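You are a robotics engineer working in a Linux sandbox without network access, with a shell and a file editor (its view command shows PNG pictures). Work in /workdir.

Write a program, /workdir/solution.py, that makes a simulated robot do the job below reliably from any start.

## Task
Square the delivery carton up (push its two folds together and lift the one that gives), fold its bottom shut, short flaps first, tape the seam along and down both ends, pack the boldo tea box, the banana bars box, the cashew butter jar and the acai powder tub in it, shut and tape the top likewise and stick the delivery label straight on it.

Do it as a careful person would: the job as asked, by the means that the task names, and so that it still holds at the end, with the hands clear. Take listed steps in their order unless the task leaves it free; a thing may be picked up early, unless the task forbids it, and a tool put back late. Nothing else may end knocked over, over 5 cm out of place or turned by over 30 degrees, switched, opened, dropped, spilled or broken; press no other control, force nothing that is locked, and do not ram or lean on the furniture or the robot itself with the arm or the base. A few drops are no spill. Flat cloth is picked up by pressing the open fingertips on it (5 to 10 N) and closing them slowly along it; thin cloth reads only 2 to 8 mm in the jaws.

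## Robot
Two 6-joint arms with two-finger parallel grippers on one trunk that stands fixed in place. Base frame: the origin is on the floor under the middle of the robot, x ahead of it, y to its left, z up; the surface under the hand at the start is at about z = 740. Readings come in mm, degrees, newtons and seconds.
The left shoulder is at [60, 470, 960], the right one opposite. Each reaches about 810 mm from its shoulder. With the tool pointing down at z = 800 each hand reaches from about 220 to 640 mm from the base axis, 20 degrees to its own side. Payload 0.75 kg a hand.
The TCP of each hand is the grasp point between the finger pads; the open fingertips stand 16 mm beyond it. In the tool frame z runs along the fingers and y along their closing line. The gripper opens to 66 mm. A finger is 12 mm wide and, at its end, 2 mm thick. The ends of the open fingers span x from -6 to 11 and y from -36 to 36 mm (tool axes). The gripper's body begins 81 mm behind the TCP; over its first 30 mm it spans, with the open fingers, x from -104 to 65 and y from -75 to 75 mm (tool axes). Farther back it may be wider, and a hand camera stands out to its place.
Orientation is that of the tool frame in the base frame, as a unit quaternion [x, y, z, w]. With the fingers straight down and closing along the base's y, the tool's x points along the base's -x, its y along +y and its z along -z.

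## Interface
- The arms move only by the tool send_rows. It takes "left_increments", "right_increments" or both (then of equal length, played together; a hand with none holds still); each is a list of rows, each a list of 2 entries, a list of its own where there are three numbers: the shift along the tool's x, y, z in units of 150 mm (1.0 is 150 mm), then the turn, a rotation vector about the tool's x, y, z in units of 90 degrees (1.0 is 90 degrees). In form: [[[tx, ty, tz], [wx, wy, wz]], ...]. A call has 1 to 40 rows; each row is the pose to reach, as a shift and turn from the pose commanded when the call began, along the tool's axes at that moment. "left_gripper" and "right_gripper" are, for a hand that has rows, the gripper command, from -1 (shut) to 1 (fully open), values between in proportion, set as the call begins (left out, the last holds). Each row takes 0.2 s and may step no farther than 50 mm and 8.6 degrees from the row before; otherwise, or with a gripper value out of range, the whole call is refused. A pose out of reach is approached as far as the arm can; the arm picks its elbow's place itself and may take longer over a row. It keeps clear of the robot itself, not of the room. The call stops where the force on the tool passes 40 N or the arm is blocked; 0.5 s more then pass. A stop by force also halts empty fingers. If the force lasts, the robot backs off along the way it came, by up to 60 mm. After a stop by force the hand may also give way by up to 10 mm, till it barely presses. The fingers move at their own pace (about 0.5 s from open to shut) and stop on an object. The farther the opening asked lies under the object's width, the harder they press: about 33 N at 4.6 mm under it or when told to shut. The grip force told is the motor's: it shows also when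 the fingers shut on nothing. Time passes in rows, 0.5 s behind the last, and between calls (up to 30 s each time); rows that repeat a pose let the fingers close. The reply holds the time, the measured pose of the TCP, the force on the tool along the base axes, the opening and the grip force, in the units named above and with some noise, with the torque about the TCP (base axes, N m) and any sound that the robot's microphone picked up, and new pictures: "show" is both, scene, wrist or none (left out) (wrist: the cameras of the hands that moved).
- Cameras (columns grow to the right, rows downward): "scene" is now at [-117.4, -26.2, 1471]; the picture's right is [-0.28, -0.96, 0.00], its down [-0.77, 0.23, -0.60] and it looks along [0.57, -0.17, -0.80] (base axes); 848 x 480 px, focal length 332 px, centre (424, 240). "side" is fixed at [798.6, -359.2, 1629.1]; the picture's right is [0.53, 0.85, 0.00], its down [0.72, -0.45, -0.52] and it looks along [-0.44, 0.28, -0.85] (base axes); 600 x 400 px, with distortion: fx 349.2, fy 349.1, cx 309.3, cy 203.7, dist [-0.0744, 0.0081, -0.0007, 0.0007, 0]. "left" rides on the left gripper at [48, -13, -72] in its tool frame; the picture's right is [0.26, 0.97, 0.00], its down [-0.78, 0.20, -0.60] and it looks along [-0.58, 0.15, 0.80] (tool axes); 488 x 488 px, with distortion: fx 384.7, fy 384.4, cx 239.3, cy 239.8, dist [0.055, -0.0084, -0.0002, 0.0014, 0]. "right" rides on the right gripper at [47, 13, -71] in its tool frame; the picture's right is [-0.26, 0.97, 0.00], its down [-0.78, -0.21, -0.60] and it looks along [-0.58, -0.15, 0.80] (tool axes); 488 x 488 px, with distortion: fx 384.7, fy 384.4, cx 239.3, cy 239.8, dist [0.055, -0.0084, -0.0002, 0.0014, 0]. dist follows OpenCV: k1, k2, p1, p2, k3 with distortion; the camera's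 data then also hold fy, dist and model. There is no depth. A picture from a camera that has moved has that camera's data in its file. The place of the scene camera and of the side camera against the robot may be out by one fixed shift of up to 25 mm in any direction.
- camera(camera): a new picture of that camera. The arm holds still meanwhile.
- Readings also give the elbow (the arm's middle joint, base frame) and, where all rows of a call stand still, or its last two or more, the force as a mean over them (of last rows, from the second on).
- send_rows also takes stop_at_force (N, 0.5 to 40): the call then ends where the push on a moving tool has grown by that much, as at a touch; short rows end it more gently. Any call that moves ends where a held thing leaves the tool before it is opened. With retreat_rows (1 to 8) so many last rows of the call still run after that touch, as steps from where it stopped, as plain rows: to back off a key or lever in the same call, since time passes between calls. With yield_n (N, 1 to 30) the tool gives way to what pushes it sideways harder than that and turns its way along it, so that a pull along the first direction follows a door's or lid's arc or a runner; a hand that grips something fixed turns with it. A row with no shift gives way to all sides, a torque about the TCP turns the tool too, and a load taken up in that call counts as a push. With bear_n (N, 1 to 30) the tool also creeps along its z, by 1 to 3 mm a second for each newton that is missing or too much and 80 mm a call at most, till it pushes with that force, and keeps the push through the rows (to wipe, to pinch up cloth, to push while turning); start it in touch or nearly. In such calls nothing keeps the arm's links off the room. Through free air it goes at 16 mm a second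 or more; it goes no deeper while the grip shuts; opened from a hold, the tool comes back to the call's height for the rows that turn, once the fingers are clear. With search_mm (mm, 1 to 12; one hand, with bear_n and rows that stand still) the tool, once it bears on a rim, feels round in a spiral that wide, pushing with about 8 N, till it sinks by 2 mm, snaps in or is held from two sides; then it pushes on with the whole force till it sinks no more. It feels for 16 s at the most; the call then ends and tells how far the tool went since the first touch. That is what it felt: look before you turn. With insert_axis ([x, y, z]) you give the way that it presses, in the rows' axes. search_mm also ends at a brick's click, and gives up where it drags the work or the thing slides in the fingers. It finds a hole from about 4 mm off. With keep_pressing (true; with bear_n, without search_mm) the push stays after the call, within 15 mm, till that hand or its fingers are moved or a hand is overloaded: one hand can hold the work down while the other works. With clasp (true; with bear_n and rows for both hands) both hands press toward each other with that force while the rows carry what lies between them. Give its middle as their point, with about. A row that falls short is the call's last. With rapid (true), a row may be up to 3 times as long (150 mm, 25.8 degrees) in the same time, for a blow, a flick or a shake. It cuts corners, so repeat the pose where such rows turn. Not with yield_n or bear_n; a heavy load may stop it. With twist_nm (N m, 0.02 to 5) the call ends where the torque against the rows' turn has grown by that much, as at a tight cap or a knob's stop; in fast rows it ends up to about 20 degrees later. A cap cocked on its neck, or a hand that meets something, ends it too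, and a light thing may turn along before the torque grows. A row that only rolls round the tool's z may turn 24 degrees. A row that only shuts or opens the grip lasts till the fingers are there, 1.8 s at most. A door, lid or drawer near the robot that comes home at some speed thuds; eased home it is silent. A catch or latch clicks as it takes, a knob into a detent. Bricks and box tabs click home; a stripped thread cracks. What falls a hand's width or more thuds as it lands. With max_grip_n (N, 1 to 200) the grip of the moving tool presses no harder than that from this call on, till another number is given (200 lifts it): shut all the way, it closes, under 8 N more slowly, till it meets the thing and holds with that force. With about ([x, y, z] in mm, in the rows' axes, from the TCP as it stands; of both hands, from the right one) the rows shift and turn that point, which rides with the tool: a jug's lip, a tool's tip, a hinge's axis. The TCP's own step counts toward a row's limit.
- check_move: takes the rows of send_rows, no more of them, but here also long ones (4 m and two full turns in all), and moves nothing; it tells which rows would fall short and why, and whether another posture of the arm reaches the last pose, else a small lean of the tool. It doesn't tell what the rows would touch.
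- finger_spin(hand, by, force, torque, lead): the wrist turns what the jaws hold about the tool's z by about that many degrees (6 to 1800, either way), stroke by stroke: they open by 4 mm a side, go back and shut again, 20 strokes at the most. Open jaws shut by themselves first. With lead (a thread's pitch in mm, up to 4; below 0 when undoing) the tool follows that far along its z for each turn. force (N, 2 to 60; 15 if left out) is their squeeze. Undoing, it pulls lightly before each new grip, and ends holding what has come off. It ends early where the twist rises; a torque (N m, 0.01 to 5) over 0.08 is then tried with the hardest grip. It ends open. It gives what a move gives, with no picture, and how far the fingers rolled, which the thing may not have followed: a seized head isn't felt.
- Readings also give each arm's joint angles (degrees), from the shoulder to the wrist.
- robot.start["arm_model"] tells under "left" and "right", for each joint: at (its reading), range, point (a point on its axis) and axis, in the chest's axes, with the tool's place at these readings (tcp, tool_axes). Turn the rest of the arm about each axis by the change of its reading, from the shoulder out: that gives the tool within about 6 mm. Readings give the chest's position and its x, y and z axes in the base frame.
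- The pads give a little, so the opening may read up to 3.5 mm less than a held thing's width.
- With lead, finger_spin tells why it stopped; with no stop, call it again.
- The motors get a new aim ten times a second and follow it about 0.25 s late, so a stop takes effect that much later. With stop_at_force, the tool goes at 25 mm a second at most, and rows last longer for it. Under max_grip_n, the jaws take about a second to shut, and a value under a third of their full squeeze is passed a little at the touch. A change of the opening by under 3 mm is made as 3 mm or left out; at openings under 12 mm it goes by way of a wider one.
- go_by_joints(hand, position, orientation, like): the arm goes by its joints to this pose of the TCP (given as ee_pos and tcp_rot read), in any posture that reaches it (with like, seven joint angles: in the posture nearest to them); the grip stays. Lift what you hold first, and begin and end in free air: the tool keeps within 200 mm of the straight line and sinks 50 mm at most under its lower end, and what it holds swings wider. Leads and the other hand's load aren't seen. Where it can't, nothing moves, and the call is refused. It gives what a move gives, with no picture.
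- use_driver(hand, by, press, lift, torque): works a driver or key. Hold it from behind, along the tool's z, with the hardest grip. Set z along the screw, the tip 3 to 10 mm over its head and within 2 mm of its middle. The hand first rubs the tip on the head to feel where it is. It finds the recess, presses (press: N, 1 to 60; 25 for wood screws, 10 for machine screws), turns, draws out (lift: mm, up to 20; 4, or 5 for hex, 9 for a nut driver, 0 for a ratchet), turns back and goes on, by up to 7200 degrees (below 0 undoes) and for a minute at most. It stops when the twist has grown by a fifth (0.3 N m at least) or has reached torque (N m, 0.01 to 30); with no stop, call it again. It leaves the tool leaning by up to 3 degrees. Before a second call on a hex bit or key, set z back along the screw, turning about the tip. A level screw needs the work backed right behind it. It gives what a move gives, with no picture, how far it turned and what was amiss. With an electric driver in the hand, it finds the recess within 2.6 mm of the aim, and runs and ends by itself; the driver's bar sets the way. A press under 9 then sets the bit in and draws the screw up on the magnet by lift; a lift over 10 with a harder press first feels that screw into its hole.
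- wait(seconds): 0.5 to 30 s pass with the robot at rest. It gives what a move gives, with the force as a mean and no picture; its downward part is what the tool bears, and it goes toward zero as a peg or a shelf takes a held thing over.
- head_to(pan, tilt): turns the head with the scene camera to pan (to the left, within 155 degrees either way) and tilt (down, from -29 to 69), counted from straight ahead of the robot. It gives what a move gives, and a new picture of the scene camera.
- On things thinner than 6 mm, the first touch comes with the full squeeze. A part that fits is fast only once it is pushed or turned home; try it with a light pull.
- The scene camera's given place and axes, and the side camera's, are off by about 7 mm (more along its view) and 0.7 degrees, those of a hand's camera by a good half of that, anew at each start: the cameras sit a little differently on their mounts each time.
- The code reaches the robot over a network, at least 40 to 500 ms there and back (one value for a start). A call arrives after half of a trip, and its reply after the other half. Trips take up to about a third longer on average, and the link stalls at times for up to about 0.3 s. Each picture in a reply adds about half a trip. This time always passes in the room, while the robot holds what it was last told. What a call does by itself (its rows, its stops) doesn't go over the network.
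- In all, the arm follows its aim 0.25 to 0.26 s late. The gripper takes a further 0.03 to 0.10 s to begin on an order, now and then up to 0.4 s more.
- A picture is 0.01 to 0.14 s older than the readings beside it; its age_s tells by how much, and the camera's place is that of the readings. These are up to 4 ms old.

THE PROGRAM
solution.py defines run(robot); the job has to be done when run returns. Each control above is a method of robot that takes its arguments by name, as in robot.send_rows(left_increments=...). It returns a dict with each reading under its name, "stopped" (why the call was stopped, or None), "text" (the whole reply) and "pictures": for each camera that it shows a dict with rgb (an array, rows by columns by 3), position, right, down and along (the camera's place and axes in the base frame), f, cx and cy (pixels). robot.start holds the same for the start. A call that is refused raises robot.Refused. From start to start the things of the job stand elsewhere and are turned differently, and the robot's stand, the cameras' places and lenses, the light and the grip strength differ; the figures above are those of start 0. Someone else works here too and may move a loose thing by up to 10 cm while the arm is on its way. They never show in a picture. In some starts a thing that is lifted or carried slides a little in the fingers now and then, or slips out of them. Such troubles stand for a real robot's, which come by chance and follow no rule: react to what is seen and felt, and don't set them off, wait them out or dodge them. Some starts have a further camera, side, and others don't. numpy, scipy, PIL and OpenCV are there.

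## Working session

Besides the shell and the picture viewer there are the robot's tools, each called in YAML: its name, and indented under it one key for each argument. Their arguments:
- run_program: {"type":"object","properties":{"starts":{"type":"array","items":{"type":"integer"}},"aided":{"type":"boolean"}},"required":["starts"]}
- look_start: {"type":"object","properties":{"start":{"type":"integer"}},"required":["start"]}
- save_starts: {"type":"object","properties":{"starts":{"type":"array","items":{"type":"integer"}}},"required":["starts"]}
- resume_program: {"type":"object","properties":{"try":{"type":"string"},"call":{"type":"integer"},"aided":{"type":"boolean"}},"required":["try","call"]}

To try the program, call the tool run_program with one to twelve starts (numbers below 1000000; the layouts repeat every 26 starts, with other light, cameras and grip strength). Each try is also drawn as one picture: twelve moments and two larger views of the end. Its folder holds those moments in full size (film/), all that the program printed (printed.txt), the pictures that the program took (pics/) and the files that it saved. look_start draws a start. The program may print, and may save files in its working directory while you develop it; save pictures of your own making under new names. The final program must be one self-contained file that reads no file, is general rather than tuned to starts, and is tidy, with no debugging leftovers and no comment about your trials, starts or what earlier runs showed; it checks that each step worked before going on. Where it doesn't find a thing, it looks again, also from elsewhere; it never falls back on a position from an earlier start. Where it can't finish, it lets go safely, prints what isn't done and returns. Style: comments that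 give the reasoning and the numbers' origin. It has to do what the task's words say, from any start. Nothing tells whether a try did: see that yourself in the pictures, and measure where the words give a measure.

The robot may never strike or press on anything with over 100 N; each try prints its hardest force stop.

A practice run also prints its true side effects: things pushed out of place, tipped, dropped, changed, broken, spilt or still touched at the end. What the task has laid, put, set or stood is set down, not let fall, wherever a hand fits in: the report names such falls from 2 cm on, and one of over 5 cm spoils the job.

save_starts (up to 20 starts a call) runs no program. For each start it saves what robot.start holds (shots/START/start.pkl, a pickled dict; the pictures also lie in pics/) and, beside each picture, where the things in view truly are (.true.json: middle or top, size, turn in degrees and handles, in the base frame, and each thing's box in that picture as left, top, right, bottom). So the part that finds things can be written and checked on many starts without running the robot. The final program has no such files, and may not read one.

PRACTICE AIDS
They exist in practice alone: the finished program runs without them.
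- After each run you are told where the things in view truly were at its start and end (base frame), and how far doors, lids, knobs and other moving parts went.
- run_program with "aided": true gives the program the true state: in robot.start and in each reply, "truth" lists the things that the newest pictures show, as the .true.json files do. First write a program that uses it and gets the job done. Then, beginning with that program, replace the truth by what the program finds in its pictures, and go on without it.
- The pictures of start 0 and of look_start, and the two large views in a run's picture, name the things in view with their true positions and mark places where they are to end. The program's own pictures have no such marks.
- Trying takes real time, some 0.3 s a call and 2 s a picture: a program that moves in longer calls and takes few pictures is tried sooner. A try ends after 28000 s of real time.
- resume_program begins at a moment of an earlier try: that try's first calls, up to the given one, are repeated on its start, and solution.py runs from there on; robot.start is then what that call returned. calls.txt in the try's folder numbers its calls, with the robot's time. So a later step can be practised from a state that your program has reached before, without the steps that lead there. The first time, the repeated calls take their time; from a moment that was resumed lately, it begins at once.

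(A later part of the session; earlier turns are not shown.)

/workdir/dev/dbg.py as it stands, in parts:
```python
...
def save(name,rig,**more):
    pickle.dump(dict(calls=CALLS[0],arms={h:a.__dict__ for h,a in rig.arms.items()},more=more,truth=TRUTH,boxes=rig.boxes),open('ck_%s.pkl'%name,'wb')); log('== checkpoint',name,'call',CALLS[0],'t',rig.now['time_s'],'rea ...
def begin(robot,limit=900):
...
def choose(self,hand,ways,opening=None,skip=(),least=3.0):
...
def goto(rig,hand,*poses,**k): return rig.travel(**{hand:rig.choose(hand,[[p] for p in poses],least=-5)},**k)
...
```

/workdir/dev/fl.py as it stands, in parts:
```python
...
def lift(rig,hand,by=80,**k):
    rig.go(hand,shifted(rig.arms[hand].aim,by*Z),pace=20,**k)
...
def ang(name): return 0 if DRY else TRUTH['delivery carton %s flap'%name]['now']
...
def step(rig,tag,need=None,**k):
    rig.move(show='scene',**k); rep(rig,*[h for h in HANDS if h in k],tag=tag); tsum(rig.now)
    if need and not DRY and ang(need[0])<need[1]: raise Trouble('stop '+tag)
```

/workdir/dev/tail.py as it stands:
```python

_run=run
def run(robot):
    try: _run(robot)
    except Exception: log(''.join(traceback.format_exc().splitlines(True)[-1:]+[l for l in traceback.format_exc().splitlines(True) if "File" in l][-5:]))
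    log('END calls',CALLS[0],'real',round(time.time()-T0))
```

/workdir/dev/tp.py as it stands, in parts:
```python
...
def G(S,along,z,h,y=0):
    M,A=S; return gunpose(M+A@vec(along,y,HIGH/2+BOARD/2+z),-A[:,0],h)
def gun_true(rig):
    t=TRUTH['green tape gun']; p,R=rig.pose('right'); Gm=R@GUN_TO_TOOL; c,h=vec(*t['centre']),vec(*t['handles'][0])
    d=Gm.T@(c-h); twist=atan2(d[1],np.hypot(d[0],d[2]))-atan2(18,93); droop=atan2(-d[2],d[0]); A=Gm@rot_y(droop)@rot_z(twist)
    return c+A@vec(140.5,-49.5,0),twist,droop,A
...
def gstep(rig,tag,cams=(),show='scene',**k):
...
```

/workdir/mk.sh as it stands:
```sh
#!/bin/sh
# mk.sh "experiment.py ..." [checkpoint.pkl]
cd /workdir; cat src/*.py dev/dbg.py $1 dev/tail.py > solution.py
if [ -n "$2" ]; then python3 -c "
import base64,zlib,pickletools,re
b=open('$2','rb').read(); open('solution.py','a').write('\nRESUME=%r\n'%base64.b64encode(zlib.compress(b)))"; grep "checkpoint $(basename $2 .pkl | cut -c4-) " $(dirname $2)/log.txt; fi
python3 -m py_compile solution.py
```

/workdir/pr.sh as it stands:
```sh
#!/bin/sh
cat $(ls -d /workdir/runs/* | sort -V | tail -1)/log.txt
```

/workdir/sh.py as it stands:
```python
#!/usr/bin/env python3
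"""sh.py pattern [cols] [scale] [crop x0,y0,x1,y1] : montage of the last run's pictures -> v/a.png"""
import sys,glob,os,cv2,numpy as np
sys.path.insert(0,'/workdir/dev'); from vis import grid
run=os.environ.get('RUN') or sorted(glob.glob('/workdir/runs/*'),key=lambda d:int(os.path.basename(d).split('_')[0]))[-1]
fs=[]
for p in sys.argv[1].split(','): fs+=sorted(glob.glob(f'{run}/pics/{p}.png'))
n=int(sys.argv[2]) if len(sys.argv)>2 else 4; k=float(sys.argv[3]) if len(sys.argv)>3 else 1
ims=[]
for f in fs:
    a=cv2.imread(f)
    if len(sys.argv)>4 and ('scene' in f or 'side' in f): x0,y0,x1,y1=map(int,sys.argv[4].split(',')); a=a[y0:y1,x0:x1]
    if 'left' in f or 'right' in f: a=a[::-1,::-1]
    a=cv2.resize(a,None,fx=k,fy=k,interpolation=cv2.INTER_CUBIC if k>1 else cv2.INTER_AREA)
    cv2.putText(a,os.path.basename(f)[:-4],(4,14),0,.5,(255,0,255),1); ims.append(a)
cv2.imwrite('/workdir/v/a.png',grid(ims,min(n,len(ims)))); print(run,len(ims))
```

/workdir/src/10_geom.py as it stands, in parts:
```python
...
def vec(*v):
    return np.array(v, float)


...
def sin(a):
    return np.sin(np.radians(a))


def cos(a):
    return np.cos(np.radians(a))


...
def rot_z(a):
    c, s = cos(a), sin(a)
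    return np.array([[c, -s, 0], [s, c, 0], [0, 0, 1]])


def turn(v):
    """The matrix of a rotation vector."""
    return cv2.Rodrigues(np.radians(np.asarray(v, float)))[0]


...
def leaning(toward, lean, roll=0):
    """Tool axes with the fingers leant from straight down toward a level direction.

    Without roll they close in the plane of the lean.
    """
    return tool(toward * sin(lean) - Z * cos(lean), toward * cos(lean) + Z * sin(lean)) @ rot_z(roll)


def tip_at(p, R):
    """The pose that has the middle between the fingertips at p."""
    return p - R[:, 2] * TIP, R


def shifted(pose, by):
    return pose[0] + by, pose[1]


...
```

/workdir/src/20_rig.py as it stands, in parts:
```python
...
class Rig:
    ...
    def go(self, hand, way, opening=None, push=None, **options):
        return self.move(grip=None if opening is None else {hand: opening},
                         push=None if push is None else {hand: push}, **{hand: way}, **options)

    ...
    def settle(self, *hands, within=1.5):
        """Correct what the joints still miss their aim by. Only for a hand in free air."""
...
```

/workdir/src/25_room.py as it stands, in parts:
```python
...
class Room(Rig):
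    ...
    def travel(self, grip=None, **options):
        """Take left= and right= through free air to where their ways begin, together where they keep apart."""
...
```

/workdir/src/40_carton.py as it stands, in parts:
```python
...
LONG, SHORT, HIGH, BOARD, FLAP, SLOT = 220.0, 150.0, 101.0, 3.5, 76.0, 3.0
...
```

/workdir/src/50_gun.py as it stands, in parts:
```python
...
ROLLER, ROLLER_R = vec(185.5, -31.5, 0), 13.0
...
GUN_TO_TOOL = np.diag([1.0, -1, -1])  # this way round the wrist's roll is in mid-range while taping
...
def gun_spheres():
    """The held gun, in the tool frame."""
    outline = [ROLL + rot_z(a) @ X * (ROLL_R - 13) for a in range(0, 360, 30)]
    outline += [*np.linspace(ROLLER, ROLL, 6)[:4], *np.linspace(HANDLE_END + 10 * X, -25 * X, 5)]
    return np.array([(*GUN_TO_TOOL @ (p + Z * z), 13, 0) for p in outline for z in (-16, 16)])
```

```bash
cd /workdir && cat >> dev/tp.py <<'E'
def GF(S,along,z,h,fa=0,fz=0):
    p,R=G(S,along,z,h); e=S[1][:,0]; F=fa*e+fz*Z; A=R@GUN_TO_TOOL
    m=(np.cross(A@ROLLER,F)+np.cross(A@vec(65,18,0),3.4*Z))@A[:,2]/1000
    return p+1.3*fa*e+.8*fz*Z,turn(A[:,2]*9*m)@R
E
cat > dev/e28.py <<'E'
def run(robot):
    rig,m=begin(robot,1800); S=m['S']; rig.held['right']=gun_spheres(); E=LONG/2+BOARD; e,n=S[1][:,0],S[1][:,1]; f=5.5
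    step(rig,'off',left=shifted(rig.arms['left'].aim,60*Z-30*e),pace=15)
    L=rig.choose('left',[[tip_at(S[0]+Z*(HIGH/2+BOARD/2+2+z)-e*20+n*66,leaning(-n,l,r)) for z in(30,0)] for l in(25,30) for r in(90,-90)],66,('flap0','flap1','flap2','flap3','carton'))
    rig.travel(left=L,grip=dict(left=66)); rig.settle('left'); step(rig,'brace',left=L[1],pace=10,push=dict(left=-26*Z))
    gstep(rig,'top',right=[GF(S,a,13,np.interp(a,(-100,20),(28,100)),0,-f) for a in(20,0,-20,-40)],pace=10)
    gstep(rig,'top',right=[GF(S,a,13,np.interp(a,(-100,20),(28,100)),0,-f) for a in(-60,-80,-100)],pace=10)
    save('end',rig,S=S)
    gstep(rig,'edge',right=[GF(S,-E-13*sin(a),13*cos(a),28-a/15,f*sin(a),-f*cos(a)) for a in(0,30,60,90)],pace=5)
    for z in(-25,-55): gstep(rig,'down',right=GF(S,-E-13,z,22,f),pace=6)
    save('down',rig,S=S)
    for h in(40,50,60,70):
        b=vec(9.5*-cos(h)+30.5*sin(h),9.5*sin(h)+30.5*cos(h))
        gstep(rig,'cut%d'%h,right=GF(S,-E-b[0],-55-b[1],h,3),pace=6)
        if 'snap' in rig.now['text']: break
    gstep(rig,'away',('side',),right=[GF(S,-E-50,-70,h),GF(S,-E-50,60,h)],pace=15)
E
./mk.sh "dev/fl.py dev/tp.py dev/e28.py" runs/053_start0/ck_half.pkl && ./dry.py
```

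```text
== checkpoint half call 85 t 191.8 real 153
  gaps left 0 of 4 []
['x', 'x']
sol.Trouble: the left hand has no room or reach for its next move
  File "solution.py", line 807, in run
  File "solution.py", line 791, in run
  File "solution.py", line 666, in choose
  File "solution.py", line 468, in choose

END calls 86 real 0
```

```bash
cd /workdir && python3 - <<'E'
s=open('/workdir/dev/e28.py').read()
s=s.replace("-e*20+n*66,leaning(-n,l,r)) for z in(30,0)] for l in(25,30)","-e*a+n*56,leaning(rot_z(y)@-n,l,r)) for z in(30,0)] for a in(45,60,70) for y in(15,25) for l in(30,35,40)")
s=s.replace("for h in(40,50,60,70):","for h,d in((42,0),(50,0),(58,0),(66,0),(66,12),(66,25),(80,30)):").replace("-55-b[1],h,3","-55-d,h,3")
open('/workdir/dev/e28.py','w').write(s)
E
./mk.sh "dev/fl.py dev/tp.py dev/e28.py" runs/053_start0/ck_half.pkl && ./dry.py
```

```text
== checkpoint half call 85 t 191.8 real 153
  chose left [5] of 36 gap 48 [ 48.  40.  57.  31.  56. -53.]
== checkpoint end call 90 t 18.200000000000003 real 0
== checkpoint down call 93 t 24.800000000000004 real 0
END calls 101 real 0
```

resume_program:
  try: "053_start0"
  call: 85
  aided: true

```text
start 0: the program ran to its end; ended at 230 s after 17 calls; force stops 1, the hardest at 40 N; side effects: ord carton front bottom is still touched; ord gun is still touched; picture: runs/054_start0/film.png
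truly, at the start (base frame, mm): boldo tea box middle [259.0, 185.0, 770.0], turned 67.0 degrees; delivery carton inside top [339.0, -188.0, 818.0], turned -92.0 degrees; banana bars box middle [415.0, 50.0, 761.0], turned -15.0 degrees; cashew butter jar middle [389.0, 217.0, 773.0], turned 52.0 degrees; acai powder tub middle [558.0, -55.0, 777.0], turned 93.0 degrees; delivery label middle [535.0, 95.0, 815.0], turned -87.0 degrees; label feeder middle [561.0, 96.0, 777.0], turned -87.0 degrees; delivery carton back wall middle [379.0, -339.0, 751.0], turned to 178.0 degrees (shut 90.0, open 0.0); delivery carton back top flap middle [467.0, -342.0, 751.0], turned to 0.0 degrees (shut 90.0, open 0.0); delivery carton back bottom flap middle [290.0, -336.0, 751.0], turned to 0.0 degrees (shut 90.0, open 0.0); delivery carton left bottom flap middle [300.0, -152.0, 748.0], turned to 0.0 degrees (shut 90.0, open 0.0); delivery carton left wall middle [385.0, -154.0, 748.0], turned to 2.0 degrees (shut 90.0, open 0.0); delivery carton front top flap middle [472.0, -193.0, 742.0], turned to 0.0 degrees (shut 90.0, open 0.0); delivery carton front bottom flap middle [295.0, -187.0, 742.0], turned to 0.0 degrees (shut 90.0, open 0.0); delivery carton left top flap middle [470.0, -157.0, 748.0], turned to 0.0 degrees (shut 90.0, open 0.0); leaflet middle [736.0, -259.0, 873.0], turned -87.0 degrees
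truly, at the end (base frame, mm): delivery carton middle [463.0, -43.0, 866.0], turned 169.0 degrees; boldo tea box middle [259.0, 185.0, 770.0], turned 67.0 degrees; delivery carton inside top [449.0, -119.0, 911.0], turned 169.0 degrees; banana bars box middle [428.0, 299.0, 761.0], turned -15.0 degrees; cashew butter jar middle [389.0, 217.0, 773.0], turned 52.0 degrees; acai powder tub middle [600.0, -35.0, 777.0], turned 92.0 degrees; delivery label middle [535.0, 95.0, 815.0], turned -87.0 degrees; delivery carton front bottom flap middle [456.0, -81.0, 917.0], turned to 90.3 degrees (shut 90.0, open 0.0); green tape gun middle [302.0, -73.0, 1054.0], turned -8.0 degrees; delivery carton right bottom flap middle [377.0, -105.0, 913.0], turned to 90.0 degrees (shut 90.0, open 0.0); delivery carton back bottom flap middle [442.0, -164.0, 940.0], turned to 53.2 degrees (shut 90.0, open 0.0); delivery carton left bottom flap middle [522.0, -132.0, 913.0], turned to 90.0 degrees (shut 90.0, open 0.0); delivery carton right wall middle [340.0, -98.0, 866.0], turned to 90.2 degrees (shut 90.0, open 0.0); delivery carton back wall middle [436.0, -194.0, 866.0], turned to 89.8 degrees (shut 90.0, open 0.0); delivery carton left wall middle [560.0, -139.0, 866.0], turned to 90.2 degrees (shut 90.0, open 0.0); delivery carton right top flap middle [340.0, -98.0, 781.0], turned to 0.0 degrees (shut 90.0, open 0.0)
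truly, parts that move: delivery carton back wall turns from 90 (shut) to 0 (open) degrees: 178 at the start, 88.4 to 178 on the way, 89.8 at the end; delivery carton back top flap turns from 90 (shut) to 0 (open) degrees: 0 at the start, 0 to 4.3 on the way, 0.4 at the end; delivery carton back bottom flap turns from 90 (shut) to 0 (open) degrees: 0 at the start, 0 to 90.3 on the way, 53.2 at the end; delivery carton left bottom flap turns from 90 (shut) to 0 (open) degrees: 0 at the start, 0 to 90.7 on the way, 90 at the end; delivery carton left wall turns from 90 (shut) to 0 (open) degrees: 2 at the start, 2 to 91.6 on the way, 90.2 at the end; delivery carton front top flap turns from 90 (shut) to 0 (open) degrees: 0 at the start, -2.6 to 0 on the way, -2.6 at the end; delivery carton front bottom flap turns from 90 (shut) to 0 (open) degrees: 0 at the start, 0 to 90.4 on the way, 90.3 at the end; delivery carton left top flap turns from 90 (shut) to 0 (open) degrees: 0 at the start, 0 to 0 on the way, 0 at the end
```

```bash
cd /workdir && ./pr.sh; ./sh.py '*scene' 4 1.4 300,100,520,320
```

```text
  off L #86 t194 miss [-1,0,0] F [7,-16,-2] o 59.7
  TRUE  in[448, -122, 911] y169 W=90 B:l89,r89,f87,b53 T:l?,r0,f?,b0 
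  brace L #90 t202 miss [-8,-3,1] F [3,-3,22] o 65.5
  TRUE  in[447, -130, 911] y169 C[461, -55, 866] y169 tilt90 W=90 B:l89,r89,f90,b53 T:l?,r0,f?,b? 
top #91 aim [-37,5,7] hand [-9,-10,7] true [9,40,17] tw 4 dr 16 F [17,9,-8] Mz -0.73 o 22.4 | C [446,-132,919] [0,0,-10] Lmiss [-7,-4,1] flaps [90,53]
top #92 aim [-104,10,-5] hand [-95,8,2] true [-84,23,12] tw 4 dr 5 F [1,1,6] Mz -0.50 o 22.4 | C [446,-132,919] [0,0,-10] Lmiss [-7,-4,1] flaps [90,53]
== checkpoint end call 92 t 211.4 real 208
edge #93 aim [-102,10,20] hand [-104,6,11] true [-99,21,13] tw 1 dr 4 F [0,2,3] Mz 0.31 o 21.7 | C [446,-132,919] [0,0,-10] Lmiss [-7,-4,1] flaps [90,53]
down #94 aim [-102,10,-5] hand [-98,10,9] true [-93,25,12] tw 1 dr 5 F [2,2,6] Mz -0.71 o 21.7 | C [446,-132,919] [0,0,-10] Lmiss [-7,-4,1] flaps [90,53]
down #95 aim [-102,10,-35] hand [-99,12,-14] true [-86,26,11] tw 8 dr 5 F [-1,1,7] Mz -0.89 o 23.3 | C [446,-132,919] [0,0,-10] Lmiss [-7,-4,1] flaps [90,53]
== checkpoint down call 95 t 217.8 real 227
cut42 #96 aim [-102,9,-42] hand [-108,24,-13] true [-87,26,12] tw 9 dr 1 F [-9,-4,0] Mz -0.83 o 23.8 | C [448,-131,919] [0,0,-10] Lmiss [-7,-4,1] flaps [90,53]
cut50 #97 aim [-104,9,-44] hand [-111,26,-10] true [-87,27,12] tw 9 dr 1 F [-10,-4,4] Mz -0.83 o 23.8 | C [448,-131,919] [0,0,-10] Lmiss [-7,-4,2] flaps [90,53]
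cut58 #98 aim [-106,9,-46] hand [-115,31,-9] true [-86,26,13] tw 11 dr -1 F [-12,-5,7] Mz -0.82 o 24.1 | C [448,-130,919] [0,0,-10] Lmiss [-7,-4,1] flaps [90,53]
cut66 #99 aim [-108,8,-49] hand [-119,36,-8] true [-86,26,12] tw 11 dr -3 F [-15,-3,14] Mz -0.85 o 24.5 | C [448,-130,919] [0,0,-10] Lmiss [-6,-3,1] flaps [90,53]
cut66 #100 aim [-108,8,-61] hand [-123,42,-12] true [-84,26,12] tw 13 dr -4 F [-13,-5,32] Mz -1.03 o 25.2 | C [448,-130,919] [0,0,-10] Lmiss [-6,-3,1] flaps [90,53]
cut66 #101 aim [-108,3,-74] hand [-123,41,-23] true [-77,24,12] tw 17 dr -4 F [-13,-3,31] Mz -1.35 o 26.6 | C [448,-124,919] [0,0,-10] Lmiss [0,2,2] flaps [90,53]
  ! 102 send_rows ['stops so far: 1, the hardest at 40 N', 'stopped in row 6 (right hand): the force on the tool passed its limit at 40 N (the readings are from after the stop); the commanded pose is now the measured one'] stopped in row 6 (right hand): the force on the tool passed its limit at 40 N (the readings are from after the stop); the commanded pose is now the measured one
<run_path>.Trouble: a move was stopped: stopped in row 6 (right hand): the force on the tool passed its limit at 40 N (the readings are from after the stop); the commanded pose is now the measured one
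  File "solution.py", line 801, in run
  File "solution.py", line 776, in gstep
  File "solution.py", line 347, in move
  File "solution.py", line 309, in play
  File "solution.py", line 279, in lose_track

END calls 102 real 266
/workdir/runs/054_start0 14
```

```bash
cd /workdir && ls runs/054_start0/pics | head -20; ./sh.py '118_scene,119_scene,121_scene' 3 2.6 330,130,490,300
```

```text
120_side.json
120_side.png
121_scene.json
121_scene.png
125_scene.json
125_scene.png
126_scene.json
126_scene.png
127_scene.json
127_scene.png
128_scene.json
128_scene.png
129_scene.json
129_scene.png
130_scene.json
130_scene.png
131_scene.json
131_scene.png
132_scene.json
132_scene.png
/workdir/runs/054_start0 1
```

View /workdir/v/a.png

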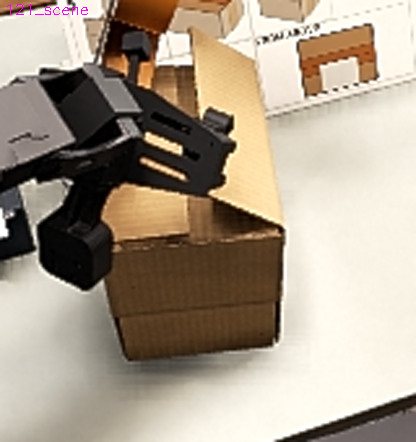

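```bash
cd /workdir && ./sh.py '125_scene,127_scene,133_scene' 3 2.6 330,110,490,280
```

```text
/workdir/runs/054_start0 3
```

View /workdir/v/a.png

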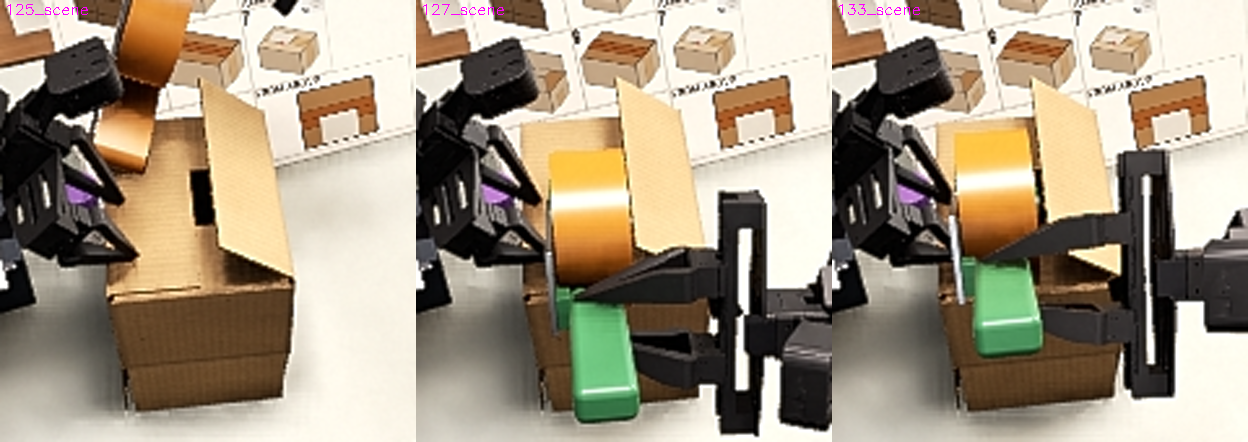

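```bash
cd /workdir; cat > dev/e29.py <<'E'
def run(robot):
    rig,m=begin(robot,1800); S=m['S']; rig.held['right']=gun_spheres(); E=LONG/2+BOARD; e,n=S[1][:,0],S[1][:,1]; f=4.8
    gstep(rig,'wall',right=[GF(S,E+13,-58,93),GF(S,E+13,-58,91,-f)],pace=8)
    gstep(rig,'up',right=GF(S,E+13,-5,91,-f),pace=8)
    gstep(rig,'edge',right=[GF(S,E+13*cos(a),13*sin(a),91,-f*cos(a),-f*sin(a)) for a in(0,30,60,90)],pace=5)
    gstep(rig,'top',right=GF(S,50,13,95,0,-8),pace=10)
    L=lambda al,z,y:tip_at(S[0]+Z*(HIGH/2+BOARD/2+4+z)+e*al,leaning(rot_z(-y)@e,52,90))
    gstep(rig,'slide',right=GF(S,-20,13,95,0,-8),left=L(-100,0,0),pace=10,push=dict(left=-16*Z))
    gstep(rig,'top',right=GF(S,-75,13,95,0,-10),pace=10)
    save('end',rig,S=S)
    for z in(4,10):
        gstep(rig,'Lup',left=L(-100,z,0),pace=10)
        if ang('back bottom')<86: return
    gstep(rig,'Rup',('side',),right=GF(S,-75,22,95),pace=10)
E
./mk.sh "dev/fl.py dev/tp.py dev/e29.py" runs/053_start0/ck_gun.pkl && ./dry.py
```

```text
== checkpoint gun call 73 t 176.2 real 91
== checkpoint end call 79 t 12.0 real 0
END calls 80 real 0
```

resume_program:
  try: "053_start0"
  call: 73
  aided: true

```text
start 0: the program ran to its end; ended at 191 s after 10 calls; force stops 0; side effects: ord gun is still touched; picture: runs/055_start0/film.png
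truly, at the start (base frame, mm): boldo tea box middle [259.0, 185.0, 770.0], turned 67.0 degrees; delivery carton inside top [339.0, -188.0, 818.0], turned -92.0 degrees; banana bars box middle [415.0, 50.0, 761.0], turned -15.0 degrees; cashew butter jar middle [389.0, 217.0, 773.0], turned 52.0 degrees; acai powder tub middle [558.0, -55.0, 777.0], turned 93.0 degrees; delivery label middle [535.0, 95.0, 815.0], turned -87.0 degrees; label feeder middle [561.0, 96.0, 777.0], turned -87.0 degrees; delivery carton back wall middle [379.0, -339.0, 751.0], turned to 178.0 degrees (shut 90.0, open 0.0); delivery carton back top flap middle [467.0, -342.0, 751.0], turned to 0.0 degrees (shut 90.0, open 0.0); delivery carton back bottom flap middle [290.0, -336.0, 751.0], turned to 0.0 degrees (shut 90.0, open 0.0); delivery carton left bottom flap middle [300.0, -152.0, 748.0], turned to 0.0 degrees (shut 90.0, open 0.0); delivery carton left wall middle [385.0, -154.0, 748.0], turned to 2.0 degrees (shut 90.0, open 0.0); delivery carton front top flap middle [472.0, -193.0, 742.0], turned to 0.0 degrees (shut 90.0, open 0.0); delivery carton front bottom flap middle [295.0, -187.0, 742.0], turned to 0.0 degrees (shut 90.0, open 0.0); delivery carton left top flap middle [470.0, -157.0, 748.0], turned to 0.0 degrees (shut 90.0, open 0.0); leaflet middle [736.0, -259.0, 873.0], turned -87.0 degrees
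truly, at the end (base frame, mm): boldo tea box middle [259.0, 185.0, 770.0], turned 67.0 degrees; delivery carton inside top [453.0, -130.0, 911.0], turned 166.0 degrees; banana bars box middle [428.0, 299.0, 761.0], turned -15.0 degrees; cashew butter jar middle [389.0, 217.0, 773.0], turned 52.0 degrees; acai powder tub middle [600.0, -35.0, 777.0], turned 92.0 degrees; delivery label middle [535.0, 95.0, 815.0], turned -87.0 degrees; delivery carton right bottom flap middle [382.0, -112.0, 913.0], turned to 90.0 degrees (shut 90.0, open 0.0); green tape gun middle [441.0, -130.0, 1075.0], turned 168.0 degrees; delivery carton right wall middle [345.0, -103.0, 866.0], turned to 90.3 degrees (shut 90.0, open 0.0); delivery carton front bottom flap middle [462.0, -93.0, 917.0], turned to 90.3 degrees (shut 90.0, open 0.0); delivery carton back bottom flap middle [444.0, -168.0, 917.0], turned to 90.3 degrees (shut 90.0, open 0.0); delivery carton back wall middle [434.0, -205.0, 866.0], turned to 89.7 degrees (shut 90.0, open 0.0); delivery carton right top flap middle [345.0, -103.0, 782.0], turned to 0.0 degrees (shut 90.0, open 0.0); delivery carton left bottom flap middle [524.0, -149.0, 913.0], turned to 90.0 degrees (shut 90.0, open 0.0); delivery carton back top flap middle [434.0, -205.0, 778.0], turned to 0.5 degrees (shut 90.0, open 0.0); delivery carton left wall middle [561.0, -159.0, 866.0], turned to 90.3 degrees (shut 90.0, open 0.0)
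truly, parts that move: delivery carton back wall turns from 90 (shut) to 0 (open) degrees: 178 at the start, 88.4 to 178 on the way, 89.7 at the end; delivery carton back top flap turns from 90 (shut) to 0 (open) degrees: 0 at the start, 0 to 4.3 on the way, 0.5 at the end; delivery carton back bottom flap turns from 90 (shut) to 0 (open) degrees: 0 at the start, 0 to 90.3 on the way, 90.3 at the end; delivery carton left bottom flap turns from 90 (shut) to 0 (open) degrees: 0 at the start, 0 to 90 on the way, 90 at the end; delivery carton left wall turns from 90 (shut) to 0 (open) degrees: 2 at the start, 2 to 91.6 on the way, 90.3 at the end; delivery carton front top flap turns from 90 (shut) to 0 (open) degrees: 0 at the start, 0 to 0 on the way, 0 at the end; delivery carton front bottom flap turns from 90 (shut) to 0 (open) degrees: 0 at the start, 0 to 90.3 on the way, 90.3 at the end; delivery carton left top flap turns from 90 (shut) to 0 (open) degrees: 0 at the start, 0 to 0 on the way, 0 at the end
```

```bash
cd /workdir && ./pr.sh
```

```text
  ! 74 send_rows ['heard: rip'] None
wall #74 aim [97,0,-52] hand [121,-7,-53] true [126,-6,-51] tw 1 dr 1 F [21,8,-8] Mz -0.83 o 21.7 | C [453,-130,919] [0,0,-14] Lmiss [1,5,-4] flaps [90,90]
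  ! 75 send_rows ['heard: rip, rip'] None
up #75 aim [97,0,1] hand [113,-6,6] true [120,-6,7] tw 2 dr 0 F [6,1,-8] Mz -0.43 o 21.7 | C [453,-130,919] [0,0,-14] Lmiss [1,5,-4] flaps [90,90]
edge #76 aim [121,0,8] hand [118,-1,7] true [122,-1,9] tw 1 dr 0 F [18,10,-5] Mz 0.07 o 21.7 | C [453,-130,919] [0,0,-14] Lmiss [1,5,-4] flaps [90,90]
  ! 77 send_rows ['heard: rip'] None
top #77 aim [63,0,4] hand [63,1,11] true [65,0,13] tw 1 dr 0 F [13,6,-2] Mz 0.10 o 21.7 | C [453,-130,919] [0,0,-14] Lmiss [1,5,-4] flaps [90,90]
  ! 78 send_rows ['heard: rip, rip'] None
slide #78 aim [-7,0,4] hand [-7,1,11] true [-5,0,14] tw 0 dr 0 F [11,7,-2] Mz 0.10 o 21.7 | C [453,-130,919] [0,0,-14] Lmiss [-1,1,-4] flaps [90,90]
  ! 79 send_rows ['heard: rip'] None
top #79 aim [-60,0,2] hand [-60,2,11] true [-56,2,14] tw 1 dr 0 F [10,7,0] Mz 0.10 o 21.7 | C [453,-130,919] [0,0,-14] Lmiss [-1,1,-4] flaps [90,90]
== checkpoint end call 79 t 187.8 real 138
Lup #80 aim [-60,0,2] hand [-60,2,11] true [-56,2,14] tw 1 dr 0 F [10,6,0] Mz 0.08 o 21.7 | C [453,-130,919] [0,0,-14] Lmiss [-1,1,-4] flaps [90,90]
Lup #81 aim [-60,0,2] hand [-60,2,11] true [-56,2,14] tw 1 dr 0 F [9,6,0] Mz 0.08 o 21.7 | C [453,-130,919] [0,0,-14] Lmiss [-2,1,1] flaps [90,90]
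Rup #83 aim [-73,0,22] hand [-75,-2,18] true [-72,-3,20] tw 0 dr 0 F [3,2,-11] Mz 0.12 o 21.7 | C [453,-130,919] [0,0,-14] Lmiss [-2,1,1] flaps [90,90]
END calls 83 real 150
```

```bash
cd /workdir; python3 - <<'E'
s=open('/workdir/dev/e28.py').read()
a=s.index("    gstep(rig,'top'"); b=s.index("    save('end'")
s=s[:a]+"    gstep(rig,'top',right=[GF(S,a,13,np.interp(a,(-100,-60),(28,95)),-1,-f) for a in np.linspace(-60,-100,7)],pace=25)\n"+s[b:]
open('/workdir/dev/e28.py','w').write(s)
E
./mk.sh "dev/fl.py dev/tp.py dev/e28.py" runs/055_start0/ck_end.pkl && ./dry.py
```

```text
== checkpoint end call 79 t 187.8 real 138
  chose left [5] of 36 gap 20 [ 48.  40.  57.  31.  56. -53.]
== checkpoint end call 83 t 11.600000000000001 real 0
== checkpoint down call 86 t 18.200000000000003 real 0
END calls 94 real 0
```

resume_program:
  try: "055_start0"
  call: 79
  aided: true

```text
start 0: the program ran to its end; ended at 218 s after 16 calls; force stops 0; side effects: ord gun is still touched; picture: runs/056_start0/film.png
truly, at the start (base frame, mm): boldo tea box middle [259.0, 185.0, 770.0], turned 67.0 degrees; delivery carton inside top [339.0, -188.0, 818.0], turned -92.0 degrees; banana bars box middle [415.0, 50.0, 761.0], turned -15.0 degrees; cashew butter jar middle [389.0, 217.0, 773.0], turned 52.0 degrees; acai powder tub middle [558.0, -55.0, 777.0], turned 93.0 degrees; delivery label middle [535.0, 95.0, 815.0], turned -87.0 degrees; label feeder middle [561.0, 96.0, 777.0], turned -87.0 degrees; delivery carton back wall middle [379.0, -339.0, 751.0], turned to 178.0 degrees (shut 90.0, open 0.0); delivery carton back top flap middle [467.0, -342.0, 751.0], turned to 0.0 degrees (shut 90.0, open 0.0); delivery carton back bottom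 flap middle [290.0, -336.0, 751.0], turned to 0.0 degrees (shut 90.0, open 0.0); delivery carton left bottom flap middle [300.0, -152.0, 748.0], turned to 0.0 degrees (shut 90.0, open 0.0); delivery carton left wall middle [385.0, -154.0, 748.0], turned to 2.0 degrees (shut 90.0, open 0.0); delivery carton front top flap middle [472.0, -193.0, 742.0], turned to 0.0 degrees (shut 90.0, open 0.0); delivery carton front bottom flap middle [295.0, -187.0, 742.0], turned to 0.0 degrees (shut 90.0, open 0.0); delivery carton left top flap middle [470.0, -157.0, 748.0], turned to 0.0 degrees (shut 90.0, open 0.0); leaflet middle [736.0, -259.0, 873.0], turned -87.0 degrees
truly, at the end (base frame, mm): delivery carton middle [471.0, -59.0, 866.0], turned 166.0 degrees; boldo tea box middle [259.0, 185.0, 770.0], turned 67.0 degrees; delivery carton inside top [452.0, -134.0, 911.0], turned 166.0 degrees; banana bars box middle [428.0, 299.0, 761.0], turned -15.0 degrees; cashew butter jar middle [389.0, 217.0, 773.0], turned 52.0 degrees; acai powder tub middle [600.0, -35.0, 777.0], turned 92.0 degrees; delivery label middle [535.0, 95.0, 815.0], turned -87.0 degrees; delivery carton front bottom flap middle [461.0, -96.0, 917.0], turned to 90.3 degrees (shut 90.0, open 0.0); green tape gun middle [329.0, -94.0, 1038.0], turned -12.0 degrees; delivery carton right bottom flap middle [381.0, -115.0, 913.0], turned to 90.0 degrees (shut 90.0, open 0.0); delivery carton right wall middle [344.0, -106.0, 866.0], turned to 90.2 degrees (shut 90.0, open 0.0); delivery carton back bottom flap middle [443.0, -171.0, 917.0], turned to 90.3 degrees (shut 90.0, open 0.0); delivery carton left bottom flap middle [524.0, -152.0, 913.0], turned to 90.0 degrees (shut 90.0, open 0.0);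 delivery carton back wall middle [434.0, -208.0, 866.0], turned to 89.8 degrees (shut 90.0, open 0.0); delivery carton front top flap middle [471.0, -59.0, 778.0], turned to -0.2 degrees (shut 90.0, open 0.0); delivery carton right top flap middle [344.0, -106.0, 782.0], turned to 0.0 degrees (shut 90.0, open 0.0)
truly, parts that move: delivery carton back wall turns from 90 (shut) to 0 (open) degrees: 178 at the start, 89.7 to 178 on the way, 89.8 at the end; delivery carton back top flap turns from 90 (shut) to 0 (open) degrees: 0 at the start, 0 to 0.5 on the way, 0.5 at the end; delivery carton back bottom flap turns from 90 (shut) to 0 (open) degrees: 0 at the start, 0 to 90.3 on the way, 90.3 at the end; delivery carton left bottom flap turns from 90 (shut) to 0 (open) degrees: 0 at the start, 0 to 90 on the way, 90 at the end; delivery carton left wall turns from 90 (shut) to 0 (open) degrees: 2 at the start, 2 to 90.3 on the way, 90.3 at the end; delivery carton front top flap turns from 90 (shut) to 0 (open) degrees: 0 at the start, -3.3 to 0 on the way, -0.2 at the end; delivery carton front bottom flap turns from 90 (shut) to 0 (open) degrees: 0 at the start, 0 to 90.3 on the way, 90.3 at the end; delivery carton left top flap turns from 90 (shut) to 0 (open) degrees: 0 at the start, 0 to 0 on the way, 0 at the end
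```

```bash
cd /workdir && ./pr.sh
```

```text
  off L #80 t190 miss [-1,2,2] F [2,-9,-4] o 59.7
  TRUE  in[453, -130, 911] y166 W=90 B:l90,r90,f90,b90 T:l?,r0,f?,b0 
  brace L #84 t198 miss [-4,0,2] F [5,-4,25] o 65.5
  TRUE  in[451, -137, 911] y166 C[470, -63, 866] y166 tilt90 W=90 B:l90,r90,f90,b90 T:l?,r0,f-3,b? 
  ! 85 send_rows ['heard: rip'] None
top #85 aim [-114,7,-7] hand [-104,9,8] true [-103,8,11] tw 1 dr -0 F [2,1,7] Mz -0.77 o 21.7 | C [451,-138,919] [0,0,-14] Lmiss [-4,-1,2] flaps [90,90]
== checkpoint end call 85 t 200.8 real 76
edge #86 aim [-108,7,20] hand [-110,5,13] true [-110,5,12] tw -1 dr -0 F [1,1,2] Mz 0.33 o 21.7 | C [452,-138,919] [0,0,-14] Lmiss [-4,-2,2] flaps [90,90]
down #87 aim [-108,7,-5] hand [-106,8,9] true [-105,7,11] tw 0 dr -1 F [1,2,6] Mz -0.67 o 21.7 | C [452,-138,919] [0,0,-14] Lmiss [-3,-1,2] flaps [90,90]
down #88 aim [-108,7,-35] hand [-105,9,-14] true [-95,7,13] tw 9 dr -1 F [0,2,7] Mz -0.99 o 23.4 | C [452,-138,919] [0,0,-14] Lmiss [-3,-2,2] flaps [90,90]
== checkpoint down call 88 t 207.1 real 97
  ! 89 send_rows ['heard: rip'] None
cut42 #89 aim [-108,7,-42] hand [-97,13,-13] true [-78,9,13] tw 9 dr -1 F [-1,0,-3] Mz -1.04 o 23.6 | C [452,-138,919] [0,0,-14] Lmiss [-3,-2,2] flaps [90,90]
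  ! 90 send_rows ['heard: rip'] None
cut50 #90 aim [-110,7,-44] hand [-95,14,-14] true [-73,11,11] tw 10 dr -1 F [-2,-1,-1] Mz -1.07 o 23.9 | C [452,-138,919] [0,0,-14] Lmiss [-3,-2,2] flaps [90,90]
cut58 #91 aim [-112,8,-46] hand [-94,16,-15] true [-65,12,12] tw 12 dr -1 F [-3,-2,1] Mz -1.14 o 24.5 | C [452,-138,919] [0,0,-14] Lmiss [-3,-2,2] flaps [90,90]
  ! 92 send_rows ['heard: rip'] None
cut66 #92 aim [-114,8,-49] hand [-91,17,-16] true [-54,10,12] tw 14 dr -2 F [-3,-3,6] Mz -1.23 o 25.2 | C [452,-138,919] [0,0,-14] Lmiss [-3,-1,2] flaps [90,90]
cut66 #93 aim [-114,8,-61] hand [-89,18,-29] true [-42,14,11] tw 19 dr -1 F [0,0,17] Mz -1.66 o 26.9 | C [452,-138,919] [0,0,-14] Lmiss [-3,-1,2] flaps [90,90]
  ! 94 send_rows ['heard: rip'] None
cut66 #94 aim [-114,7,-74] hand [-84,19,-35] true [-32,15,13] tw 21 dr -1 F [0,0,18] Mz -2.02 o 28.1 | C [452,-138,919] [0,0,-14] Lmiss [-3,-1,2] flaps [90,90]
  ! 95 send_rows ['stops so far: 1', 'stopped in row 3 (right hand): the arm was blocked; the commanded pose is now the measured one'] stopped in row 3 (right hand): the arm was blocked; the commanded pose is now the measured one
<run_path>.Trouble: a move was stopped: stopped in row 3 (right hand): the arm was blocked; the commanded pose is now the measured one
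  File "solution.py", line 800, in run
  File "solution.py", line 776, in gstep
  File "solution.py", line 347, in move
  File "solution.py", line 309, in play
  File "solution.py", line 279, in lose_track

END calls 95 real 137
```

```bash
cd /workdir && python3 - <<'E'
s=open('/workdir/dev/e28.py').read()
a=s.index("    step(rig,'off'"); b=s.index("    for z in(-25,-55)")
s=s[:a]+"""    rig.go('left',[shifted(rig.arms['left'].aim,40*Z),tip_at(S[0]+Z*110-e*70+n*150,leaning(rot_z(-40)@e,50,90))],pace=25)
    gstep(rig,'top',right=[GF(S,a,13,np.interp(a,(-100,-60),(28,95)),-1,-f) for a in np.linspace(-60,-100,7)],pace=25)
    L=rig.choose('left',[[tip_at(S[0]+Z*(HIGH/2+BOARD/2+4+z)-e*a+n*10,leaning(rot_z(-y)@e,l,90)) for z in(30,0)] for a in(25,40) for y in(50,60,40) for l in(45,52)],66,('flap0','flap1','flap2','flap3','carton'))
    rig.travel(left=L); step(rig,'brace',left=L[1],pace=10,push=dict(left=-24*Z))
    save('end',rig,S=S)
    gstep(rig,'edge',right=[GF(S,-E,13,26,-1,-4),GF(S,-E-12,11,24,-1),GF(S,-E-18,0,22),GF(S,-E-16,-8,22,0,-1)],pace=6)
    gstep(rig,'press',right=GF(S,-E-13,-9,22,f,-1),pace=6)
"""+s[b:]
s=s.replace("22,f),pace=6)\n    save('down',rig,S=S)","22,f,-1),pace=6)\n    save('down',rig,S=S)\n    if not DRY and gun_true(rig)[0][2]>890: return")
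open('/workdir/dev/e28.py','w').write(s)
E
./mk.sh "dev/fl.py dev/tp.py dev/e28.py" runs/055_start0/ck_end.pkl && ./dry.py
```

```text
== checkpoint end call 79 t 187.8 real 138
sol.Trouble: out of reach: left [416.  42. 987.] from [  53.   15.   99.   -7.   16. -172.]
  File "solution.py", line 808, in run
  File "solution.py", line 790, in run
  File "solution.py", line 350, in go
  File "solution.py", line 346, in move
  File "solution.py", line 335, in tracks

END calls 79 real 0
```

```bash
cd /workdir && python3 - <<'E'
s=open('/workdir/dev/e28.py').read()
s=s.replace("rig.go('left',[shifted(rig.arms['left'].aim,40*Z),tip_at(S[0]+Z*110-e*70+n*150,leaning(rot_z(-40)@e,50,90))],pace=25)","lift(rig,'left',30); goto(rig,'left',tip_at(S[0]+Z*110-e*50+n*130,leaning(rot_z(-60)@e,50,90)))")
open('/workdir/dev/e28.py','w').write(s)
E
./mk.sh "dev/fl.py dev/tp.py dev/e28.py" runs/055_start0/ck_end.pkl && ./dry.py
```

```text
== checkpoint end call 79 t 187.8 real 138
  chose left [0] of 1 gap 67 [  42.   22.   88. -134.  -34.  -63.]
  gaps left 20 of 12 [-10. -10.  -4.  -4.  -2.  -2.   0.   0.]
    right [3. 4.]
sol.Trouble: the left hand has no room or reach for its next move
  File "solution.py", line 808, in run
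  File "solution.py", line 792, in run
  File "solution.py", line 666, in choose
  File "solution.py", line 468, in choose

END calls 84 real 1
```

```bash
cd /workdir && sed -i 's/-e\*a+n\*10,/-e*a+n*b,/; s/for a in(25,40) for y in(50,60,40) for l in(45,52)/for b in(15,28) for a in(25,10,0) for y in(50,60,70) for l in(45,52,58)/' dev/e28.py; ./mk.sh "dev/fl.py dev/tp.py dev/e28.py" runs/055_start0/ck_end.pkl && ./dry.py
```

```text
== checkpoint end call 79 t 187.8 real 138
  chose left [0] of 1 gap 67 [  42.   22.   88. -134.  -34.  -63.]
  chose left [8] of 54 gap 27 [  48.   41.   64. -124.  -37.  -71.]
== checkpoint end call 86 t 15.4 real 1
== checkpoint down call 90 t 23.0 real 1
END calls 98 real 1
```

resume_program:
  try: "055_start0"
  call: 79
  aided: true

```text
start 0: the program ran to its end; ended at 219 s after 16 calls; force stops 0; side effects: ord carton front bottom is still touched; ord gun is still touched; picture: runs/057_start0/film.png
truly, at the start (base frame, mm): boldo tea box middle [259.0, 185.0, 770.0], turned 67.0 degrees; delivery carton inside top [339.0, -188.0, 818.0], turned -92.0 degrees; banana bars box middle [415.0, 50.0, 761.0], turned -15.0 degrees; cashew butter jar middle [389.0, 217.0, 773.0], turned 52.0 degrees; acai powder tub middle [558.0, -55.0, 777.0], turned 93.0 degrees; delivery label middle [535.0, 95.0, 815.0], turned -87.0 degrees; label feeder middle [561.0, 96.0, 777.0], turned -87.0 degrees; delivery carton back wall middle [379.0, -339.0, 751.0], turned to 178.0 degrees (shut 90.0, open 0.0); delivery carton back top flap middle [467.0, -342.0, 751.0], turned to 0.0 degrees (shut 90.0, open 0.0); delivery carton back bottom flap middle [290.0, -336.0, 751.0], turned to 0.0 degrees (shut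 90.0, open 0.0); delivery carton left bottom flap middle [300.0, -152.0, 748.0], turned to 0.0 degrees (shut 90.0, open 0.0); delivery carton left wall middle [385.0, -154.0, 748.0], turned to 2.0 degrees (shut 90.0, open 0.0); delivery carton front top flap middle [472.0, -193.0, 742.0], turned to 0.0 degrees (shut 90.0, open 0.0); delivery carton front bottom flap middle [295.0, -187.0, 742.0], turned to 0.0 degrees (shut 90.0, open 0.0); delivery carton left top flap middle [470.0, -157.0, 748.0], turned to 0.0 degrees (shut 90.0, open 0.0); leaflet middle [736.0, -259.0, 873.0], turned -87.0 degrees
truly, at the end (base frame, mm): delivery carton middle [472.0, -56.0, 866.0], turned 166.0 degrees; boldo tea box middle [259.0, 185.0, 770.0], turned 67.0 degrees; delivery carton inside top [453.0, -131.0, 911.0], turned 166.0 degrees; banana bars box middle [428.0, 299.0, 761.0], turned -15.0 degrees; cashew butter jar middle [389.0, 217.0, 773.0], turned 52.0 degrees; acai powder tub middle [600.0, -35.0, 777.0], turned 92.0 degrees; delivery label middle [535.0, 95.0, 815.0], turned -87.0 degrees; delivery carton front bottom flap middle [462.0, -93.0, 917.0], turned to 90.3 degrees (shut 90.0, open 0.0); delivery carton right bottom flap middle [382.0, -112.0, 913.0], turned to 90.0 degrees (shut 90.0, open 0.0); delivery carton back bottom flap middle [444.0, -169.0, 917.0], turned to 90.3 degrees (shut 90.0, open 0.0); green tape gun middle [263.0, -81.0, 1118.0], turned -17.0 degrees; delivery carton right wall middle [345.0, -103.0, 866.0], turned to 90.3 degrees (shut 90.0, open 0.0); delivery carton left bottom flap middle [524.0, -150.0, 913.0], turned to 90.0 degrees (shut 90.0, open 0.0); delivery carton back wall middle [434.0, -206.0, 866.0], turned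 to 89.7 degrees (shut 90.0, open 0.0); delivery carton left wall middle [561.0, -159.0, 866.0], turned to 90.3 degrees (shut 90.0, open 0.0); delivery carton right top flap middle [345.0, -103.0, 782.0], turned to 0.0 degrees (shut 90.0, open 0.0)
truly, parts that move: delivery carton back wall turns from 90 (shut) to 0 (open) degrees: 178 at the start, 89.7 to 178 on the way, 89.7 at the end; delivery carton back top flap turns from 90 (shut) to 0 (open) degrees: 0 at the start, 0 to 0.7 on the way, 0.7 at the end; delivery carton back bottom flap turns from 90 (shut) to 0 (open) degrees: 0 at the start, 0 to 90.3 on the way, 90.3 at the end; delivery carton left bottom flap turns from 90 (shut) to 0 (open) degrees: 0 at the start, 0 to 90 on the way, 90 at the end; delivery carton left wall turns from 90 (shut) to 0 (open) degrees: 2 at the start, 2 to 90.3 on the way, 90.3 at the end; delivery carton front top flap turns from 90 (shut) to 0 (open) degrees: 0 at the start, 0 to 0 on the way, 0 at the end; delivery carton front bottom flap turns from 90 (shut) to 0 (open) degrees: 0 at the start, 0 to 90.3 on the way, 90.3 at the end; delivery carton left top flap turns from 90 (shut) to 0 (open) degrees: 0 at the start, 0 to 0 on the way, -0 at the end
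```

```bash
cd /workdir && ./pr.sh
```

```text
  ! 84 send_rows ['heard: rip, rip'] None
top #84 aim [-115,0,-7] hand [-105,1,8] true [-102,0,12] tw 1 dr -0 F [2,2,7] Mz -0.83 o 21.7 | C [453,-130,919] [0,0,-14] Lmiss [0,3,-3] flaps [90,90]
  brace L #86 t203 miss [-4,-2,-4] F [3,-3,17] o 59.7
  TRUE  C[472, -56, 866] y166 tilt90 W=90 B:l90,r90,f90,b90 T:l?,r0,f?,b0 
== checkpoint end call 86 t 202.6 real 49
edge #87 aim [-128,0,-7] hand [-131,-2,-15] true [-129,-3,-13] tw 0 dr -0 F [-1,1,3] Mz 0.34 o 21.7 | C [453,-130,919] [0,0,-14] Lmiss [-3,-3,-4] flaps [90,90]
press #88 aim [-110,0,6] hand [-127,1,-10] true [-127,-3,-12] tw -1 dr -1 F [-4,-2,-3] Mz 0.79 o 21.7 | C [453,-130,919] [0,0,-14] Lmiss [-3,-3,-4] flaps [90,90]
  ! 89 send_rows ['heard: rip'] None
down #89 aim [-110,0,-10] hand [-127,3,-23] true [-127,1,-24] tw -1 dr -1 F [-5,2,2] Mz 0.69 o 21.7 | C [453,-130,919] [0,0,-14] Lmiss [-3,-3,-4] flaps [90,90]
  ! 90 send_rows ['heard: rip'] None
down #90 aim [-110,0,-40] hand [-127,3,-54] true [-126,0,-54] tw -0 dr -1 F [-3,2,3] Mz 0.68 o 21.7 | C [453,-130,919] [0,0,-14] Lmiss [-3,-3,-4] flaps [90,90]
== checkpoint down call 90 t 209.8 real 72
cut42 #91 aim [-108,0,-42] hand [-125,-1,-54] true [-127,-3,-56] tw -1 dr -1 F [-4,0,-14] Mz 0.72 o 21.7 | C [453,-130,919] [0,0,-14] Lmiss [-3,-3,-4] flaps [90,90]
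cut50 #92 aim [-110,0,-44] hand [-124,-1,-55] true [-126,-2,-56] tw -1 dr -0 F [-2,1,-15] Mz 0.65 o 21.7 | C [453,-130,919] [0,0,-14] Lmiss [-3,-3,-4] flaps [90,90]
  ! 93 send_rows ['heard: snap'] None
cut58 #93 aim [-112,1,-46] hand [-128,0,-55] true [-130,-2,-56] tw -1 dr -0 F [-4,0,-11] Mz 0.60 o 21.7 | C [453,-131,919] [0,0,-14] Lmiss [-3,-3,-4] flaps [90,90]
away #95 aim [-159,1,62] hand [-164,-1,53] true [-166,-3,54] tw -1 dr -1 F [2,3,-11] Mz 0.26 o 21.7 | C [453,-131,919] [0,0,-14] Lmiss [-3,-3,-4] flaps [90,90]
END calls 95 real 106
```

```bash
cd /workdir; ls runs/057_start0/pics | tail -4; python3 - <<'E'
import cv2,glob,numpy as np
a=cv2.imread(sorted(glob.glob('/workdir/runs/057_start0/pics/*scene.png'))[-1])[140:320,330:490]; b=cv2.imread(sorted(glob.glob('/workdir/runs/057_start0/pics/*side.png'))[-1])[140:320,230:390]
cv2.imwrite('/workdir/v/a.png',cv2.resize(np.hstack([a,b]),None,fx=3.2,fy=3.2,interpolation=cv2.INTER_CUBIC))
E
```

```text
131_scene.json
131_scene.png
132_side.json
132_side.png
```

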